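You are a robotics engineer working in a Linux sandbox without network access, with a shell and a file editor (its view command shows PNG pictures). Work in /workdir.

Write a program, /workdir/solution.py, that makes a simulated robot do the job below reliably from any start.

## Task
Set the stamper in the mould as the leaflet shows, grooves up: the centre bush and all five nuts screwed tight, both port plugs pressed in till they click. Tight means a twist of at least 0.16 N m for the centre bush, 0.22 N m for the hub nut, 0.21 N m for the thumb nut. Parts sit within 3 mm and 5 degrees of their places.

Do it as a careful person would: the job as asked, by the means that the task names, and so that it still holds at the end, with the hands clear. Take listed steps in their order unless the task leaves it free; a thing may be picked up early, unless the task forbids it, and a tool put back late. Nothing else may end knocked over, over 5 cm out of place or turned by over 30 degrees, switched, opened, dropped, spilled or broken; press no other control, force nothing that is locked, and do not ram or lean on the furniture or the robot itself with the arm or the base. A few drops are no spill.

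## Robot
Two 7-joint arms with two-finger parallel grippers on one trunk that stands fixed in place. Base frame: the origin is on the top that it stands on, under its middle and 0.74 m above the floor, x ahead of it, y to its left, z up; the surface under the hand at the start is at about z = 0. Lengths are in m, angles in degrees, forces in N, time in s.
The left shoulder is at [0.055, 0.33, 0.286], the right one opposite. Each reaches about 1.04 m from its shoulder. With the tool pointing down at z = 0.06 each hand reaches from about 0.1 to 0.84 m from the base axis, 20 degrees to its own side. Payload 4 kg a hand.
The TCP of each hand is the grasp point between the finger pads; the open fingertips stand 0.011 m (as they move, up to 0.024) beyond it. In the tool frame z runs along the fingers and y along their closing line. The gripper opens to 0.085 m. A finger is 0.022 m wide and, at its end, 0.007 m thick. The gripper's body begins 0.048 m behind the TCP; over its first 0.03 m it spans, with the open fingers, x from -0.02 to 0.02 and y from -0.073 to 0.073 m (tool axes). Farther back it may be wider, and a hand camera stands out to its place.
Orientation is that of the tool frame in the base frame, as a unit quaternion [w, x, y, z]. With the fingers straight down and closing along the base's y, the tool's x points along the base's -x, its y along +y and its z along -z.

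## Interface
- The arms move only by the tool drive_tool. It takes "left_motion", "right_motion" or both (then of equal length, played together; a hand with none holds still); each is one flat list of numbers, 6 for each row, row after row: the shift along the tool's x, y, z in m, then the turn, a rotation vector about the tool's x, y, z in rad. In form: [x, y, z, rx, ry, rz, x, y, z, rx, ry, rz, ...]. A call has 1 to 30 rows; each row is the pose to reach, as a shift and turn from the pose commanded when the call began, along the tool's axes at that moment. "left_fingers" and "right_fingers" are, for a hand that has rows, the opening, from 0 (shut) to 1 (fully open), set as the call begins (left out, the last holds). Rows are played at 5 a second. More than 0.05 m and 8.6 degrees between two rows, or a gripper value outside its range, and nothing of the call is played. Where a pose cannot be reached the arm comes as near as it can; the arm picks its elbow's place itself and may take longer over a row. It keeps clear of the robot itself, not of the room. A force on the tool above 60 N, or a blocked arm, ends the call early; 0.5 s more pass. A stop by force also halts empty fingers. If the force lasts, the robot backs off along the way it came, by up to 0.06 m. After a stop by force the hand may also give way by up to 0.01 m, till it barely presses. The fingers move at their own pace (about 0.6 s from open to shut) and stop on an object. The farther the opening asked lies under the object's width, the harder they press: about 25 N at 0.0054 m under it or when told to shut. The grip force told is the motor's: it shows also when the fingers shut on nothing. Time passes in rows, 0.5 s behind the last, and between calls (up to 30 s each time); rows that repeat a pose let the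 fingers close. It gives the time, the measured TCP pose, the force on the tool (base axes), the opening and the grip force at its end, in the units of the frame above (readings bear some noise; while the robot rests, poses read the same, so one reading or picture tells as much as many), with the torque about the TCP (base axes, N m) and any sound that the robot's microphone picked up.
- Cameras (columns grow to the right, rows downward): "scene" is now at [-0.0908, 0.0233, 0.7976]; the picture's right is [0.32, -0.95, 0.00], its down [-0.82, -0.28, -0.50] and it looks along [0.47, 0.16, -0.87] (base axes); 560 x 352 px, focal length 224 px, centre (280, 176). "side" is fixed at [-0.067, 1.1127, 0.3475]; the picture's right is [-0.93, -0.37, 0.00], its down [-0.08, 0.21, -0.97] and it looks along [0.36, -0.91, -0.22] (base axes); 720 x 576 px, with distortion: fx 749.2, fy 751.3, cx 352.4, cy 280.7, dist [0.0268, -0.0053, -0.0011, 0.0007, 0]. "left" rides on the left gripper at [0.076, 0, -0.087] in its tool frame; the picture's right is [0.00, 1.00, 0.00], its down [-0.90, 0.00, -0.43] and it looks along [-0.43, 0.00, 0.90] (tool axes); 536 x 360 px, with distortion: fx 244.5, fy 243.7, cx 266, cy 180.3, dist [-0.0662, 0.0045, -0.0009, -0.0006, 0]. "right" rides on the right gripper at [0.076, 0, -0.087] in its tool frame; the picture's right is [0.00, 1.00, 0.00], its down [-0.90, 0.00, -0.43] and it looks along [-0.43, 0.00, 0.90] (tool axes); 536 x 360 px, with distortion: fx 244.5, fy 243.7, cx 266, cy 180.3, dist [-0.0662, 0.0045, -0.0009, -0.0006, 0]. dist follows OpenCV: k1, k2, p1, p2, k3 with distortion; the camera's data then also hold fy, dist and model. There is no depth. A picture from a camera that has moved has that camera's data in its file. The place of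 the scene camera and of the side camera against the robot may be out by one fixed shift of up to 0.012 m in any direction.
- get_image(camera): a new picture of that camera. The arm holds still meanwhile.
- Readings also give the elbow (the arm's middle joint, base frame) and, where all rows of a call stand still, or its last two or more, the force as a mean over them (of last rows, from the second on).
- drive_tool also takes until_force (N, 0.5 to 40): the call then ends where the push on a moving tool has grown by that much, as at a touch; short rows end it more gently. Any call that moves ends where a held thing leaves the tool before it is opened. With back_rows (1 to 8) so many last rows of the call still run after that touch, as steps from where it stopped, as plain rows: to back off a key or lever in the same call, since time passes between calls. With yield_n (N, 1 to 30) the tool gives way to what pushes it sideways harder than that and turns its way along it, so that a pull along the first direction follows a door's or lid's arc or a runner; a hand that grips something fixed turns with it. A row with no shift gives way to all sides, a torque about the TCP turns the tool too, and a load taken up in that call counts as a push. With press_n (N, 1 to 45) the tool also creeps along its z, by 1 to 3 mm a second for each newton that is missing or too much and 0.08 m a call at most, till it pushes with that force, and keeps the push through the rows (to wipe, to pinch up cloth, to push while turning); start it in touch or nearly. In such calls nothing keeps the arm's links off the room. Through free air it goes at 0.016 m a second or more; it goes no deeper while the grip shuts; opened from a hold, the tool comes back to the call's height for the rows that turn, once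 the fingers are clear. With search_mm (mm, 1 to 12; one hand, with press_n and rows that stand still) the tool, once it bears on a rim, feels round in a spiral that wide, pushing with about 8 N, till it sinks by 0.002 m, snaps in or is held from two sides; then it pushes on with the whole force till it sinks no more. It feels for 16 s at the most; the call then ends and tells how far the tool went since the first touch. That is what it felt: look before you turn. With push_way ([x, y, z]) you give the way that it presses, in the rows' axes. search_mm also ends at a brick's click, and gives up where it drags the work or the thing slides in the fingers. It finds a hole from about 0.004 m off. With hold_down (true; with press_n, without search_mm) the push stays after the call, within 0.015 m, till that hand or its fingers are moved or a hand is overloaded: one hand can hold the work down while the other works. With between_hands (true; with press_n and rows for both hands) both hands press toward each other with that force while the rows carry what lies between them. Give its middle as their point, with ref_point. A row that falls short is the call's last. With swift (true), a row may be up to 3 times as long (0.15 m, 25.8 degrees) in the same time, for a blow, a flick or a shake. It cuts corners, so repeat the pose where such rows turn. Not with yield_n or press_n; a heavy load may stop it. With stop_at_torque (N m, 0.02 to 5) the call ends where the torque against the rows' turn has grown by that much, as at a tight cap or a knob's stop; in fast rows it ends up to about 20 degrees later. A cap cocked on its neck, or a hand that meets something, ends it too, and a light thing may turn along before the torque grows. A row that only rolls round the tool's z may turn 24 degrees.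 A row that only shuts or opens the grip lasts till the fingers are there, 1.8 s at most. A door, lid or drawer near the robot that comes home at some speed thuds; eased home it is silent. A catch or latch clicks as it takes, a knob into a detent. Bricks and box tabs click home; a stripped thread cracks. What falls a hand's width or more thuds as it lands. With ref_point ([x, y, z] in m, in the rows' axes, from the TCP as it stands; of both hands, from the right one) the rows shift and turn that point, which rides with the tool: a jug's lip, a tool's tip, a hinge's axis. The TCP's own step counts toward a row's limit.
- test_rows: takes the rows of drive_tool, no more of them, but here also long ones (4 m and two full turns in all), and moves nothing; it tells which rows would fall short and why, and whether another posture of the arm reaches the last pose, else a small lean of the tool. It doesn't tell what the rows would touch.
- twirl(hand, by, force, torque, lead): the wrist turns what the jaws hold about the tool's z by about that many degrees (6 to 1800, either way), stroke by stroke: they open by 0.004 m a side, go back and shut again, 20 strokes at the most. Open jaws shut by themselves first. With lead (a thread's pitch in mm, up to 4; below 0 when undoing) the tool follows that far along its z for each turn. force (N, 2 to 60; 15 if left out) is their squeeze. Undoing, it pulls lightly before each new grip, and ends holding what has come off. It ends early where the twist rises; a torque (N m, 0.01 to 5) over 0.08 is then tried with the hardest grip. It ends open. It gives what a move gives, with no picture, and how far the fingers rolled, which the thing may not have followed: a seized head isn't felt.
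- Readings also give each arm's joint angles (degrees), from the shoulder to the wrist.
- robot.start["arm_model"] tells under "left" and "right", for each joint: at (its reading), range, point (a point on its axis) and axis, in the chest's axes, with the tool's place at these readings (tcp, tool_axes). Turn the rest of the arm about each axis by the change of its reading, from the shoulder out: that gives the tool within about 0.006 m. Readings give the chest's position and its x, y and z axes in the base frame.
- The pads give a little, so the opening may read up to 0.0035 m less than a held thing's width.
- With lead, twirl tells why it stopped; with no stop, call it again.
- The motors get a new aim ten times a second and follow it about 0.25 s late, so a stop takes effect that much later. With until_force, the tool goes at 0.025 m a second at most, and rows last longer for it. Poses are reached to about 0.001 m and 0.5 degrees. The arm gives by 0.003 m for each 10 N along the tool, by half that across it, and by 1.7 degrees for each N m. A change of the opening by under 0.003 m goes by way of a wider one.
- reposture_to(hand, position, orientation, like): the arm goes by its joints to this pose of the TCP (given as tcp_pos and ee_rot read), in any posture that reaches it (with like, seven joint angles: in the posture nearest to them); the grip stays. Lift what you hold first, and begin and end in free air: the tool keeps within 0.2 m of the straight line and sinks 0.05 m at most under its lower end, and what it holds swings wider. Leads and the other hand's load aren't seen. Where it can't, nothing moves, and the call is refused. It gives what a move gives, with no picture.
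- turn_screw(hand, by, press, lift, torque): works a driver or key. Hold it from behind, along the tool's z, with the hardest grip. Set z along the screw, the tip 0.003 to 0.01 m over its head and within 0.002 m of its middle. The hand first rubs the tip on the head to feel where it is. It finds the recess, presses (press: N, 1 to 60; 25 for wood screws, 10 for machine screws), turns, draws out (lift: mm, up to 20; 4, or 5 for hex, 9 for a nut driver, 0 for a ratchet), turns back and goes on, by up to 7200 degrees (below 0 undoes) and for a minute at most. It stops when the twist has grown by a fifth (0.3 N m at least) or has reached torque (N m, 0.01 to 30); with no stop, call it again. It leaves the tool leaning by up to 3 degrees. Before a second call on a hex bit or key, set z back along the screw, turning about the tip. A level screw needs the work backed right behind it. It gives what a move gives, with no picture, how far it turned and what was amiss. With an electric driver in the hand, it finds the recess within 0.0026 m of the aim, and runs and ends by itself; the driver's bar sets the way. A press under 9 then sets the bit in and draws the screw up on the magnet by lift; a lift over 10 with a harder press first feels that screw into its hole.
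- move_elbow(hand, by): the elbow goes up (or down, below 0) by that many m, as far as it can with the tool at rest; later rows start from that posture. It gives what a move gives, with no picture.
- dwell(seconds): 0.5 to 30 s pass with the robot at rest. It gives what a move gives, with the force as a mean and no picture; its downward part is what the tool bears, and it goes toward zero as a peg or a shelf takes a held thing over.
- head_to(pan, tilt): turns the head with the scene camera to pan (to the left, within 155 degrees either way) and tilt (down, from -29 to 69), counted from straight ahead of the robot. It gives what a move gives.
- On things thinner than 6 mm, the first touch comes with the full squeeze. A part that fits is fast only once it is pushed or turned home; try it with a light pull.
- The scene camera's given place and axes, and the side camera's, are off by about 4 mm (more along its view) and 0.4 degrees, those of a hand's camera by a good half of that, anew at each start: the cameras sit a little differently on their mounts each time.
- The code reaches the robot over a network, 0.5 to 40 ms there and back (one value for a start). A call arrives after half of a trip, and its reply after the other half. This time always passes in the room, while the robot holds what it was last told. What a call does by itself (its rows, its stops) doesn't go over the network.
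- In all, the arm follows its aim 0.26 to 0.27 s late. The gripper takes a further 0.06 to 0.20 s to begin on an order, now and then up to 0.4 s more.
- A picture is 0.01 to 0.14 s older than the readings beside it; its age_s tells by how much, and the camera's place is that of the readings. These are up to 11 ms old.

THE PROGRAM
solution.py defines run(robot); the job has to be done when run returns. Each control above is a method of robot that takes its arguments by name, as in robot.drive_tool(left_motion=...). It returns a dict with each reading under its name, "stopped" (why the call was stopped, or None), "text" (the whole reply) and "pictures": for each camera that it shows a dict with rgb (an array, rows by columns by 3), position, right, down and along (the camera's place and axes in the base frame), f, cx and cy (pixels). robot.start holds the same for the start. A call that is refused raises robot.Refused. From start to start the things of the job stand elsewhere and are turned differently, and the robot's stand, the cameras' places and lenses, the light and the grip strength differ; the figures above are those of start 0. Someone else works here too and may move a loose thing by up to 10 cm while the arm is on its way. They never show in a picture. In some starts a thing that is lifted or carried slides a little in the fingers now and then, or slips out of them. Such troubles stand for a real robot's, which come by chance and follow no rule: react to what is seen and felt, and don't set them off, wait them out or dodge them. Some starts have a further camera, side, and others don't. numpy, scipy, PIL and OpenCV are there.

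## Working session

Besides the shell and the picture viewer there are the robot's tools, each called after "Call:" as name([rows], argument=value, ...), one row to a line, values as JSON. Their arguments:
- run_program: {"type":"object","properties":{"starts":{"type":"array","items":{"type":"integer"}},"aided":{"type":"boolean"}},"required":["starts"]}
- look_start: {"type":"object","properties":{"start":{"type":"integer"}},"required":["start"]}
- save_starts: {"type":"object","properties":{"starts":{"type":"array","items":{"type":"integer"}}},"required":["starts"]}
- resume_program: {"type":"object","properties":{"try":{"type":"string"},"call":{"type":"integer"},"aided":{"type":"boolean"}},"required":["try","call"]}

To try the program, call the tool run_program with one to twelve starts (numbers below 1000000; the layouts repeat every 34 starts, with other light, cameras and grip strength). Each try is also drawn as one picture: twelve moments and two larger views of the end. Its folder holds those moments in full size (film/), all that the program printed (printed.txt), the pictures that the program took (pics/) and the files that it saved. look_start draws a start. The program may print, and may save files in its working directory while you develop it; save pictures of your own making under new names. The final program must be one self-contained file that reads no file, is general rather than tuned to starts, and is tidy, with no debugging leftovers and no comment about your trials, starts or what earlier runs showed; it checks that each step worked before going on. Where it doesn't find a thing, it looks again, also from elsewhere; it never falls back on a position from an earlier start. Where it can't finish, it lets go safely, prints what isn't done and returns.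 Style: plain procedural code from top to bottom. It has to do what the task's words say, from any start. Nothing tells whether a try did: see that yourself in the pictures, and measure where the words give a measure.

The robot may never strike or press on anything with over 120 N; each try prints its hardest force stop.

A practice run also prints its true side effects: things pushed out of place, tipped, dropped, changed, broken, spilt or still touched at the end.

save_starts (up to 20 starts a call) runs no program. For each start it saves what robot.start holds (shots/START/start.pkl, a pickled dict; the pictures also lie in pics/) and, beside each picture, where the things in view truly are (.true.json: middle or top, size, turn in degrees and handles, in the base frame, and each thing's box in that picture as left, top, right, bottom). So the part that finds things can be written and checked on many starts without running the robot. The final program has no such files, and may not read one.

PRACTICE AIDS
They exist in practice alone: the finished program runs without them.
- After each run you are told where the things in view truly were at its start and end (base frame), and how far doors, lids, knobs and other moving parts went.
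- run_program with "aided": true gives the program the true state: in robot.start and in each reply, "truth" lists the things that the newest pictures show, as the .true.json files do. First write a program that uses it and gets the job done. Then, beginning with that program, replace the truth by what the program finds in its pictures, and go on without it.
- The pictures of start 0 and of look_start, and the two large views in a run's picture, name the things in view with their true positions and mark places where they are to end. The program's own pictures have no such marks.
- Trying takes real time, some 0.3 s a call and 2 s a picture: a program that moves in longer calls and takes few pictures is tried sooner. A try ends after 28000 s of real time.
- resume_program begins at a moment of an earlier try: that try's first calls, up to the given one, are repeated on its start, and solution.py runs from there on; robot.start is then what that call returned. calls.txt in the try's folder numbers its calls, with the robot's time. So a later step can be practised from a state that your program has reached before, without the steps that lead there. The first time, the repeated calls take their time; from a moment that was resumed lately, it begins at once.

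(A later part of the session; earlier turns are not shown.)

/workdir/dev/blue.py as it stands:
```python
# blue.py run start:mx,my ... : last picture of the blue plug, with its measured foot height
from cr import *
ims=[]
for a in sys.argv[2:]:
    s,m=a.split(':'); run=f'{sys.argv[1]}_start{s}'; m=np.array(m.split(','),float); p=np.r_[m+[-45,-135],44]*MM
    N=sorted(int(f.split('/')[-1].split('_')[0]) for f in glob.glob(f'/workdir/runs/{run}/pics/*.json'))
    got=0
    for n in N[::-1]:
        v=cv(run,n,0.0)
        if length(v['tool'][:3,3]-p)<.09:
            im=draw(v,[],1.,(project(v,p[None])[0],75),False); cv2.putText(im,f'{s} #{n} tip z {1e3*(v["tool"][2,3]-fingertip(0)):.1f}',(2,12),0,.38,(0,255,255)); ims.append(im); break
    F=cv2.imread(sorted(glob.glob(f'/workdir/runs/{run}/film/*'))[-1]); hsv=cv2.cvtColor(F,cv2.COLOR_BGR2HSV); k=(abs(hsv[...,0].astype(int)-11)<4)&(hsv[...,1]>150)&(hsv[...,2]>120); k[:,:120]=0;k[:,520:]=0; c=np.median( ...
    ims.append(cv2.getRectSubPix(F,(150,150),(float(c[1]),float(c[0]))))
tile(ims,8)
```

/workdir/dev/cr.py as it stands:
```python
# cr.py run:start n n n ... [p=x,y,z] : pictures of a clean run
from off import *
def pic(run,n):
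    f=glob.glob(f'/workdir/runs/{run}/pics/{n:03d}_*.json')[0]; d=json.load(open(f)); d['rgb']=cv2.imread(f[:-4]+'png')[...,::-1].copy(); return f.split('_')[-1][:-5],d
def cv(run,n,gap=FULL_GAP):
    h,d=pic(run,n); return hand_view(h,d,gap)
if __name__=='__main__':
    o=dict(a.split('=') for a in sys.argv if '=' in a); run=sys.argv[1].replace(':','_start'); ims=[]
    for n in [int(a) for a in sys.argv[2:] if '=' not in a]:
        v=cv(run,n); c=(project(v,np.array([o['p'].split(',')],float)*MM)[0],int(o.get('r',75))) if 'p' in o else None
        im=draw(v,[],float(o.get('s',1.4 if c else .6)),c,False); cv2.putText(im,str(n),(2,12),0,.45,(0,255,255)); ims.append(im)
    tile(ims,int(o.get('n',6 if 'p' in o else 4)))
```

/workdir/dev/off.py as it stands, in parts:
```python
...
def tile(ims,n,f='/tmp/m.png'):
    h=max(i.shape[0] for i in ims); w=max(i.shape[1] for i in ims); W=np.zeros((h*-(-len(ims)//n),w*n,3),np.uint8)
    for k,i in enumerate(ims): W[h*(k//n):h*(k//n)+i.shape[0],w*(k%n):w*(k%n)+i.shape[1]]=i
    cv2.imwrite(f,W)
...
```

```bash
cd /workdir/dev; python3 blue.py 038 154:359,30 155:359,-20 156:359,230 157:359,-170 158:359,-270 159:359,230 160:359,-170 161:359,-270 162:359,30 163:359,-70 2>&1 | tail; cp /tmp/m.png /tmp/blue038.png; cd ..; for a in 154:30 155:-20 156:230 157:-170 158:-270 159:230 160:-170 161:-270 162:30 163:-70; do dev/Q 038:${a%%:*} 359 ${a##*:}; done
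```

```text
038:154 102(232,299)x7 131M(358,30)x5 166(475,367)x2 174M(360,28)x3 185(288,-210)x2 192M(359,29)x5 228(228,347)x1 245M(360,30)x1 249(175,268)x2 256M(443,112)x3 267(180,319)x2 274M(279,-52)x3 285(181,367)x2 293M(444,-55)x2 302(184,415)x2 309M(281,111)x2 317(415,-229)x2 325M(283,106)x3 335(229,-189)x2 342M(444,111)x7 380(-12,744)x1 386(229,-239)x3 396M(276,-51)x6 433(227,-290)x2 440M(443,-56)x6 475(229,-339)x2 482M(278,111)x7 520(235,469)x2 527M(445,164)x2 537(237,408)x2 545M(444,-111)x2 555(217,-127)x4 569M(253,-60)x2 575(129,-188)x2 581(137,-95)x6 602M(326,177)x4 622(174,-358)x2 630(-13,-744)x1 636(178,-415)x1 642(177,-361)x2 649M(315,-108)x4
038:155 100(225,227)x3 111M(359,-21)x5 145(413,301)x2 153M(361,-20)x2 161(273,-272)x2 169M(360,-21)x5 199(-9,-745)x1 206(224,296)x2 226M(360,-20)x2 234(173,214)x2 241M(442,62)x2 249(176,264)x2 257M(280,-102)x2 265(174,314)x2 274M(443,-104)x2 282(173,364)x2 289M(280,60)x2 298(512,-207)x2 306M(282,55)x2 315(-15,741)x1 321(219,-265)x3 332M(442,61)x6 368(216,-319)x2 375M(277,-104)x6 411(210,-366)x2 418M(442,-103)x6 453(206,-413)x2 461M(276,62)x7 498(223,416)x2 506M(446,113)x2 516(227,358)x2 524M(450,-158)x2 535(134,-96)x5 551M(315,117)x3 567(152,-281)x6 588M(316,-159)x4
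038:156 100(280,506)x2 108M(359,231)x5 141(458,525)x2 149M(359,229)x2 157(171,-37)x2 165M(359,229)x5 196(274,561)x1 214M(360,230)x1 218(247,473)x2 225M(444,313)x2 234(235,520)x2 241M(279,148)x2 250(221,569)x2 258M(442,147)x3 269(211,618)x2 276M(278,310)x2 285(468,-1)x2 292M(437,306)x3 303(118,9)x2 310M(443,312)x6 346(123,-42)x2 353M(276,147)x6 389(126,-91)x2 396M(441,147)x7 433(130,-143)x2 441M(281,312)x3 451(-15,-743)x1 460M(277,311)x4 482(-12,744)x1 489(243,677)x2 496M(446,364)x2 506(257,624)x2 514M(445,94)x4 529(114,-222)x3 545(-12,-743)x1 551(96,-259)x3 562(429,-334)x5 580(-14,744)x1 586(393,-325)x2 595M(330,376)x4 614(337,-216)x7 636M(315,93)x4
038:157 95(219,55)x2 103M(359,-170)x6 139(448,192)x2 147M(362,-169)x3 158(281,-440)x2 165M(363,-169)x5 197(200,122)x1 215M(359,-169)x1 219(172,33)x2 226M(441,-87)x2 235(161,83)x3 245M(279,-250)x2 254(148,130)x2 262M(442,-253)x2 271(134,179)x2 278M(279,-89)x2 286(373,-599)x3 299(454,-489)x1 302(420,-422)x2 307(542,-543)x2 313(517,-485)x1 316(448,-505)x1 321(466,-436)x2 326(399,-404)x2 334M(283,-91)x3 345(-14,743)x1 351(231,-389)x3 362M(439,-86)x7 401(229,-435)x2 408M(274,-248)x6 442(-24,-739)x1 448(231,-493)x2 455M(444,-250)x6 490(230,-541)x2 498M(276,-86)x7 536(169,240)x2 543M(448,-34)x2 553(184,185)x2 561M(447,-303)x2 571(205,-396)x2 578(-13,744)x1 584(196,-387)x4 601M(314,-27)x3 617(155,-528)x5 632(153,-596)x1 636(49,-582)x1 639(180,-446)x5 657(467,70)x8 687M(326,-315)x3
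038:158 104(242,-35)x2 112M(358,-271)x5 145(446,-6)x2 153M(359,-271)x2 160(-16,-743)x1 167(290,-550)x2 175M(359,-270)x5 206(215,31)x1 224M(360,-271)x1 228(197,-62)x2 235M(444,-189)x2 244(181,-15)x5 262(173,49)x1 265(190,-95)x1 268(124,55)x2 274(182,-17)x5 290M(278,-351)x2 299(162,31)x2 307M(440,-355)x3 319(143,78)x2 326M(279,-190)x2 335(520,-520)x2 342M(437,-193)x2 350(238,-501)x2 358M(444,-189)x7 395(238,-551)x2 402M(279,-353)x2 410(-13,742)x1 420M(278,-353)x4 443(-12,-744)x1 449(237,-599)x2 456M(442,-354)x6 491(238,-648)x2 499M(279,-189)x9 542(171,143)x3 552M(445,-137)x2 562(190,90)x2 570M(444,-406)x2 581M(494,-438)x6 602M(313,-134)x4 621(175,-534)x5 638M(315,-407)x3
038:159 98(171,467)x2 106M(361,229)x5 139(421,482)x2 147M(358,229)x2 155(190,52)x2 163M(359,229)x5 194(197,529)x2 211M(361,230)x2 222(123,477)x2 230M(446,314)x2 238(137,521)x2 245M(278,149)x2 254(159,566)x2 262M(441,146)x2 271(178,614)x2 280M(277,311)x2 288(494,-24)x2 295M(438,308)x2 304(129,89)x2 311M(443,312)x7 349(138,41)x2 356M(278,147)x6 392(150,-9)x2 399M(442,147)x7 437(163,-57)x2 444M(280,313)x3 454(-10,-744)x1 457M(279,312)x5 492(244,635)x2 500M(443,363)x2 510(217,586)x2 518M(444,94)x2 528(262,-249)x6 550M(312,365)x5 571(345,-253)x6 591M(312,95)x4
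038:160 102(178,-40)x3 114M(359,-169)x5 146(393,118)x2 153M(359,-171)x2 162(296,-431)x3 175(264,-361)x1 177(-12,-744)x1 184(298,-422)x1 187(374,-473)x1 190M(318,-333)x2 195(299,-434)x6 217M(360,-168)x5 248(188,50)x1 265M(360,-170)x1 269(134,-28)x3 280M(441,-88)x2 288(141,23)x2 296M(281,-251)x2 304(139,72)x2 312M(442,-253)x2 320(142,122)x2 327M(278,-89)x2 336(371,-557)x2 344M(436,-248)x2 353(250,-381)x2 360M(444,-88)x7 399(246,-432)x2 406M(280,-252)x8 448(246,-481)x2 455M(442,-252)x6 491(242,-531)x2 499M(278,-87)x7 537(193,170)x2 544M(445,-35)x2 554(189,112)x2 562M(445,-304)x2 572(357,-644)x4 585(396,-620)x2 595M(311,-19)x4 613(144,-523)x5 630M(317,-308)x4
038:161 100(245,-12)x2 108M(361,-268)x5 141(442,63)x2 149M(360,-266)x2 156(-12,-743)x1 163(252,-685)x2 171M(361,-268)x5 202(221,54)x1 220M(359,-268)x1 224(197,-35)x2 231M(442,-187)x2 240(186,15)x2 247M(279,-349)x2 256(168,60)x2 264M(443,-353)x2 272(153,110)x2 280M(278,-188)x2 288(523,-531)x2 296M(438,-191)x2 304(158,-503)x2 312M(444,-187)x7 350(177,-548)x2 357M(280,-351)x2 365(-13,743)x1 375M(277,-351)x4 399(-12,-744)x1 405(192,-593)x2 412M(441,-350)x6 448(210,-641)x2 456M(278,-186)x6 491(189,170)x2 498M(446,-135)x2 508(202,116)x2 516M(445,-404)x2 526(319,-552)x7 551(579,72)x8 584M(322,-118)x4 602(258,-767)x7 625M(314,-403)x3
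038:162 114(277,306)x2 122M(358,29)x5 155(484,366)x2 163M(358,32)x2 171(259,-268)x2 179M(361,31)x6 213(280,358)x1 230M(358,30)x1 235(-12,-743)x1 241(224,282)x3 252M(440,113)x2 260(226,332)x2 268M(279,-53)x2 276(231,380)x2 284M(441,-50)x3 296(-13,745)x1 301(240,433)x2 309M(275,111)x3 320(526,-203)x2 327M(436,108)x2 336(194,-232)x2 343M(441,114)x6 378(204,-278)x2 385M(278,-52)x7 423(219,-329)x2 430M(442,-51)x6 466(232,-374)x2 474M(277,113)x6 509(294,476)x2 516M(443,167)x3 528(289,422)x2 536M(445,-105)x3 549(-14,-745)x1 554(370,-512)x3 564(-11,744)x1 567(372,-517)x4 584(404,-401)x7 616M(308,178)x5 637(184,-73)x6 657M(316,-106)x4
038:163 108(185,340)x2 118M(362,-74)x6 154(469,274)x2 162M(360,-69)x2 170(266,-338)x2 178M(360,-70)x5 209(242,216)x1 227M(359,-70)x1 231(199,133)x2 238M(443,13)x3 250(196,181)x2 257M(281,-151)x2 266(-14,-743)x1 272(190,234)x3 284M(441,-153)x3 295(192,284)x2 303M(276,12)x2 311(513,-303)x2 320M(282,7)x3 330(-12,743)x1 336(219,-282)x3 347M(439,14)x7 384(215,-330)x2 391M(276,-152)x6 427(210,-377)x2 434M(441,-152)x6 468(207,-426)x2 477M(271,13)x6 515(237,333)x2 522M(442,67)x2 532(234,281)x2 540M(445,-200)x2 551(193,-170)x1 554(-15,742)x1 559(186,-177)x5 575M(315,66)x3 593(208,-549)x7 617M(314,-206)x4
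```

View /tmp/ends038.png

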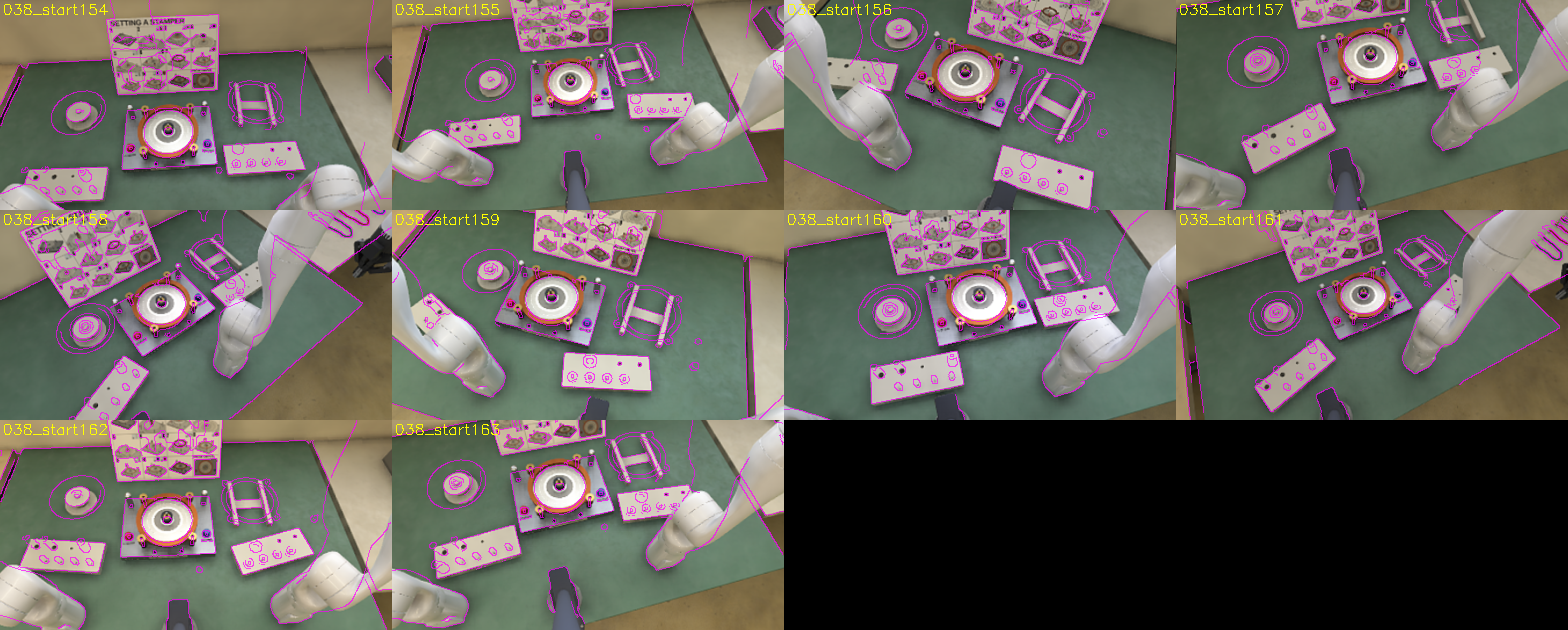

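View /tmp/blue038.png

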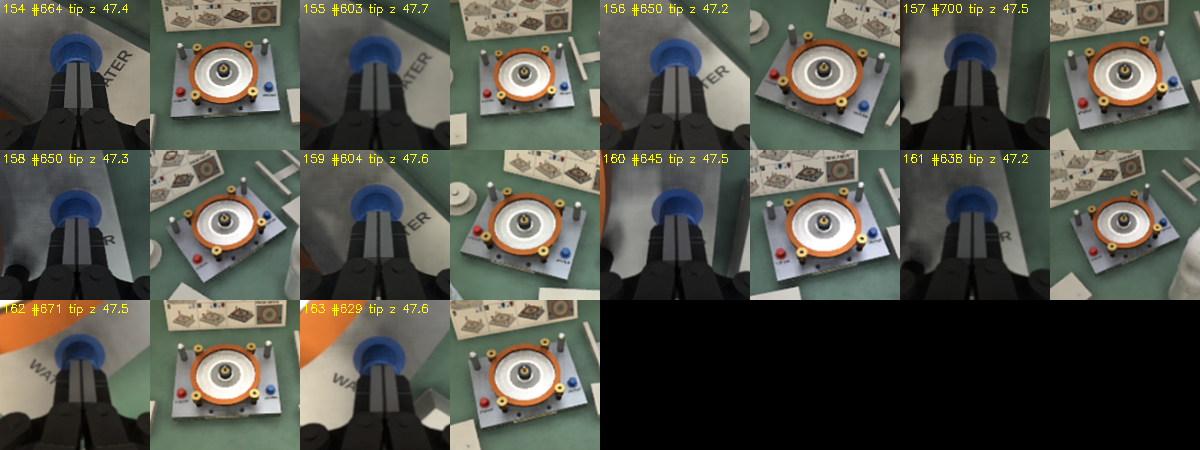

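```bash
cd /workdir; dev/P 038:157 280 336; sed -n '1,3p' runs/038_start157/calls.txt; cd dev; python3 cr.py 038:157 286 291 294 299 302 307 316 326 s=.6 n=4 2>&1 | tail -3; ls ../runs/038_start157/pics | awk -F_ '$1>280 && $1<336' | grep png | tr '\n' ' '
```

```text
283r(276,-87,110) 286r(373,-599,86) 291r(374,-600,80) 294r(391,-575,191) 299r(454,-489,168) 302r(420,-422,148) 304r(422,-421,148) 307r(542,-543,200) 310r(545,-555,215) 313r(517,-485,174) 316r(448,-505,174) 321r(466,-436,174) 323r(466,-435,174) 326r(399,-404,89) 330r(398,-402,81) 334r(283,-91,130)
1 0.0 s get_image
2 0.1 s get_image
3 2.8 s reposture_to
283_right.png 286_right.png 291_right.png 294_right.png 299_right.png 302_right.png 304_right.png 307_right.png 310_right.png 313_right.png 316_right.png 321_right.png 323_right.png 326_right.png 330_right.png 334_right.png 
```

View /tmp/m.png

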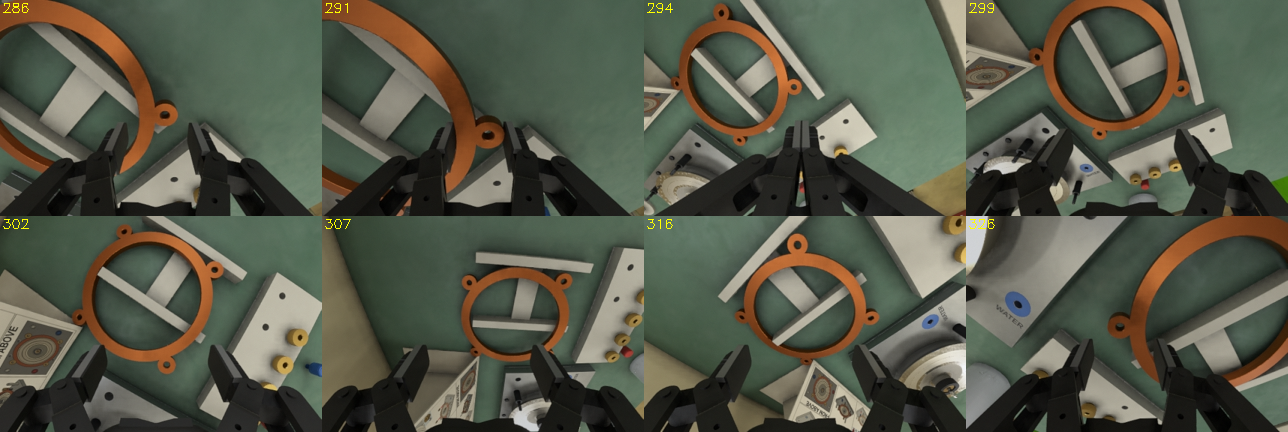

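```bash
cd /workdir; ls runs/038_start157/film; sed -n '284,300p' runs/038_start157/calls.txt; python3 - <<'E'
import cv2,glob,numpy as np
F=sorted(glob.glob('runs/038_start157/film/*.png')); a,b=[cv2.imread(f) for f in (F[0],F[-1])]; print(a.shape)
cv2.imwrite('/tmp/e157.png',np.hstack([cv2.resize(i[20:190,290:500],None,fx=3,fy=3,interpolation=cv2.INTER_CUBIC) for i in (a,b)]))
E
```

```text
00_0s.png
01_21s.png
02_66s.png
03_90s.png
04_166s.png
05_294s.png
06_486s.png
07_601s.png
08_920s.png
09_1258s.png
10_1779s.png
11_1891s.png
284 628.9 s test_rows
285 632.6 s drive_tool
286 636.4 s drive_tool
287 636.4 s get_image
288 640.4 s reposture_to
289 640.4 s get_image
290 640.5 s test_rows
291 643.1 s drive_tool
292 643.1 s get_image
293 645.9 s drive_tool
294 647.7 s drive_tool
295 649.8 s drive_tool
296 649.9 s get_image
297 650.0 s test_rows
298 654.0 s drive_tool
299 657.9 s drive_tool
300 657.9 s get_image
(400, 640, 3)
```

View /tmp/e157.png

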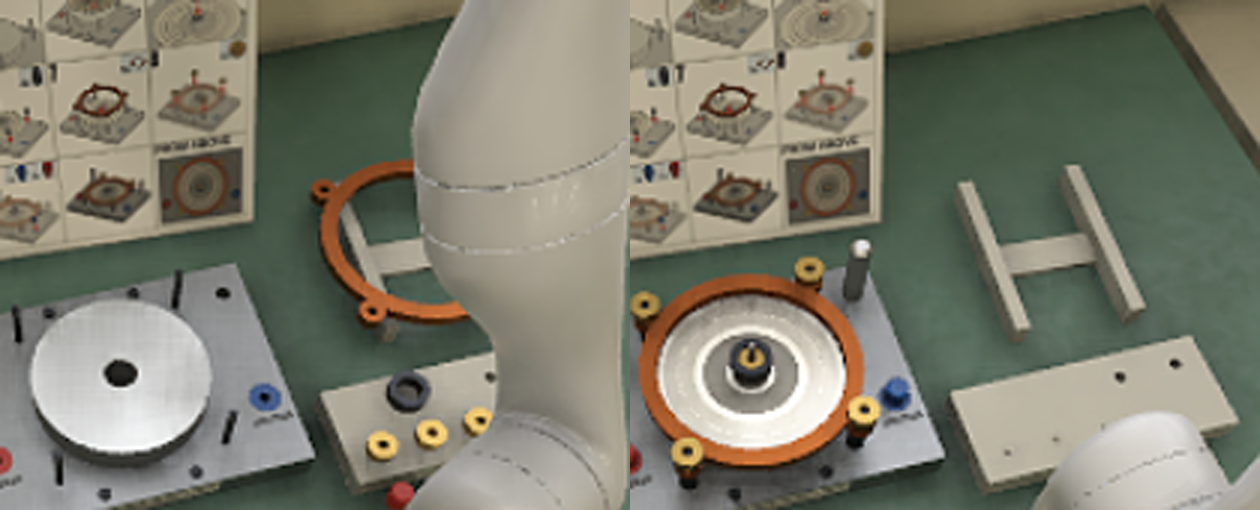

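```bash
cd /workdir; dev/P 038:157 260 272; dev/P 038:163 236 251; echo; dev/P 038:154 553 603; dev/P 038:154 620 650; echo; dev/P 038:156 527 596; echo; dev/P 038:157 569 602;  dev/P 038:157 615 688; echo; dev/P 038:158 242 291; echo; dev/P 038:160 160 218; dev/P 038:160 570 596; echo; dev/P 038:161 524 585; echo; dev/P 038:162 552 617; cd dev; cat cr.py
```

```text
262r(442,-253,142) 267r(442,-253,110) 271r(134,179,107)
238l(443,13,143) 244l(443,14,110) 247l(444,14,157) 250l(196,181,109)

555l(217,-127,84) 559l(216,-131,86) 563l(217,-132,86) 566l(219,-129,168) 569l(253,-60,148) 572l(253,-61,164) 575l(129,-188,160) 578l(136,-203,156) 581l(137,-95,82) 584l(158,-97,80) 587l(139,-97,82) 590l(159,-108,74) 594l(160,-108,58) 597l(159,-109,121) 602l(326,177,91)
622l(174,-358,87) 625l(196,-343,85) 630r(-13,-744,264) 636r(178,-415,110) 642l(177,-361,85) 646l(182,-362,73) 649l(315,-108,91)

529l(114,-222,96) 538l(119,-205,94) 541l(96,-210,95) 545r(-12,-743,264) 551r(96,-259,72) 555r(96,-260,58) 558r(95,-260,95) 562r(429,-334,47) 569r(417,-330,82) 572r(422,-333,82) 574r(421,-333,82) 578r(422,-328,83) 580l(-14,744,250) 586l(393,-325,69) 590l(394,-323,56) 595l(330,376,95)

571r(205,-396,85) 574r(191,-412,85) 578l(-13,744,264) 584l(196,-387,92) 587l(195,-387,110) 593r(188,-389,84) 597r(187,-392,72) 601r(314,-27,91)
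617r(155,-528,86) 620r(142,-524,85) 623r(170,-511,84) 626r(146,-515,164) 629r(153,-513,164) 632r(153,-596,169) 636r(49,-582,159) 639r(180,-446,79) 642r(184,-423,79) 645r(158,-454,79) 648r(160,-452,72) 652r(162,-451,57) 657r(467,70,51) 664r(478,50,81) 667r(479,49,89) 670r(477,53,81) 673r(489,54,80) 676r(467,74,73) 680r(463,75,56) 683r(464,75,87) 687r(326,-315,91)

244r(181,-15,106) 248r(181,-16,93) 251r(191,-25,95) 256r(187,-25,170) 259r(195,-29,170) 262r(173,49,169) 265r(190,-95,159) 268r(124,55,159) 271r(124,54,159) 274r(182,-17,111) 277r(176,-16,111) 280r(189,-33,108) 283r(182,-14,108) 287r(182,-14,95) 290r(278,-351,142)

162l(296,-431,90) 166l(296,-430,83) 170l(300,-426,84) 175l(264,-361,155) 177r(-12,-744,249) 184r(298,-422,177) 187r(374,-473,160) 190r(318,-333,172) 192r(318,-333,173) 195r(299,-434,112) 199r(296,-434,111) 203r(298,-431,112) 206r(298,-431,117) 209r(299,-433,90) 214r(299,-433,82) 217r(360,-168,124)
572r(357,-644,87) 576r(355,-648,87) 579r(358,-649,88) 582r(358,-649,99) 585r(396,-620,74) 589r(398,-619,59) 595r(311,-19,88)

526r(319,-552,82) 530r(318,-558,82) 534r(320,-558,82) 537r(321,-559,100) 540r(319,-557,73) 544r(319,-557,58) 547r(320,-558,101) 551r(579,72,49) 558r(578,73,165) 561r(580,70,81) 564r(580,75,81) 567r(580,74,189) 571r(557,73,77) 576r(566,92,72) 580r(565,92,58) 584r(322,-118,86)

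554r(370,-512,89) 557r(372,-513,88) 561r(372,-518,88) 564l(-11,744,265) 567r(372,-517,109) 573l(369,-498,85) 577l(372,-499,57) 580l(372,-499,75) 584l(404,-401,48) 595r(396,-411,83) 598r(400,-413,83) 601r(400,-413,88) 605r(401,-408,82) 608r(379,-431,73) 612r(380,-430,57) 616r(308,178,92)
# cr.py run:start n n n ... [p=x,y,z] : pictures of a clean run
from off import *
def pic(run,n):
    f=glob.glob(f'/workdir/runs/{run}/pics/{n:03d}_*.json')[0]; d=json.load(open(f)); d['rgb']=cv2.imread(f[:-4]+'png')[...,::-1].copy(); return f.split('_')[-1][:-5],d
def cv(run,n,gap=FULL_GAP):
    h,d=pic(run,n); return hand_view(h,d,gap)
if __name__=='__main__':
    o=dict(a.split('=') for a in sys.argv if '=' in a); run=sys.argv[1].replace(':','_start'); ims=[]
    for n in [int(a) for a in sys.argv[2:] if '=' not in a]:
        v=cv(run,n); c=(project(v,np.array([o['p'].split(',')],float)*MM)[0],int(o.get('r',75))) if 'p' in o else None
        im=draw(v,[],float(o.get('s',1.4 if c else .6)),c,False); cv2.putText(im,str(n),(2,12),0,.45,(0,255,255)); ims.append(im)
    tile(ims,int(o.get('n',6 if 'p' in o else 4)))
```

```bash
cd /workdir/dev; cat > mx.py <<'E'
# mx.py run start:n,n,n ... : pictures of several clean tries in one sheet
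from cr import *
ims=[]
for a in sys.argv[2:]:
    s,N=a.split(':')
    for n in map(int,N.split(',')):
        im=cv2.resize(pic(f'{sys.argv[1]}_start{s}',n)[1]['rgb'][...,::-1],None,fx=.45,fy=.45,interpolation=cv2.INTER_AREA); cv2.putText(im,f'{s} #{n}',(2,12),0,.45,(0,255,255)); ims.append(im)
tile(ims,6)
E
python3 mx.py 038 157:267 163:244,247 154:555,566,569,581,597 156:529,538,551,562 157:571,574,617,623,626,639 158:244,248,251,256,274 160:162,166,170,175,184,195 161:526,551 162:554,580,584,595
```

```text
(no output)
```

View /tmp/m.png

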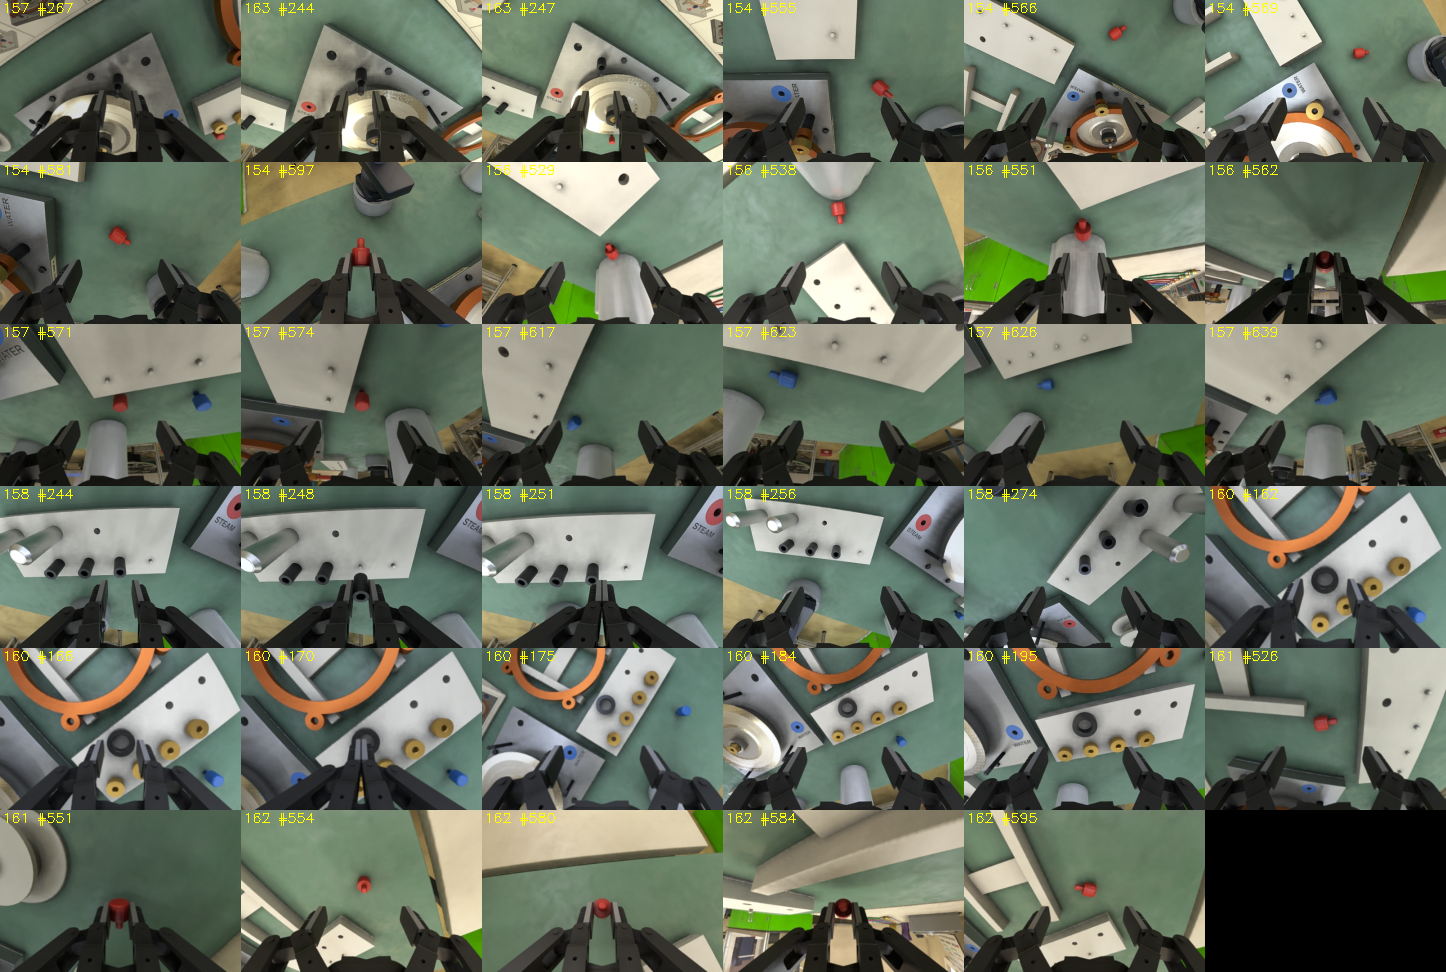

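```bash
cd /workdir; cmp solution.py keep/solution_038.py && echo same
```

```text
same
```

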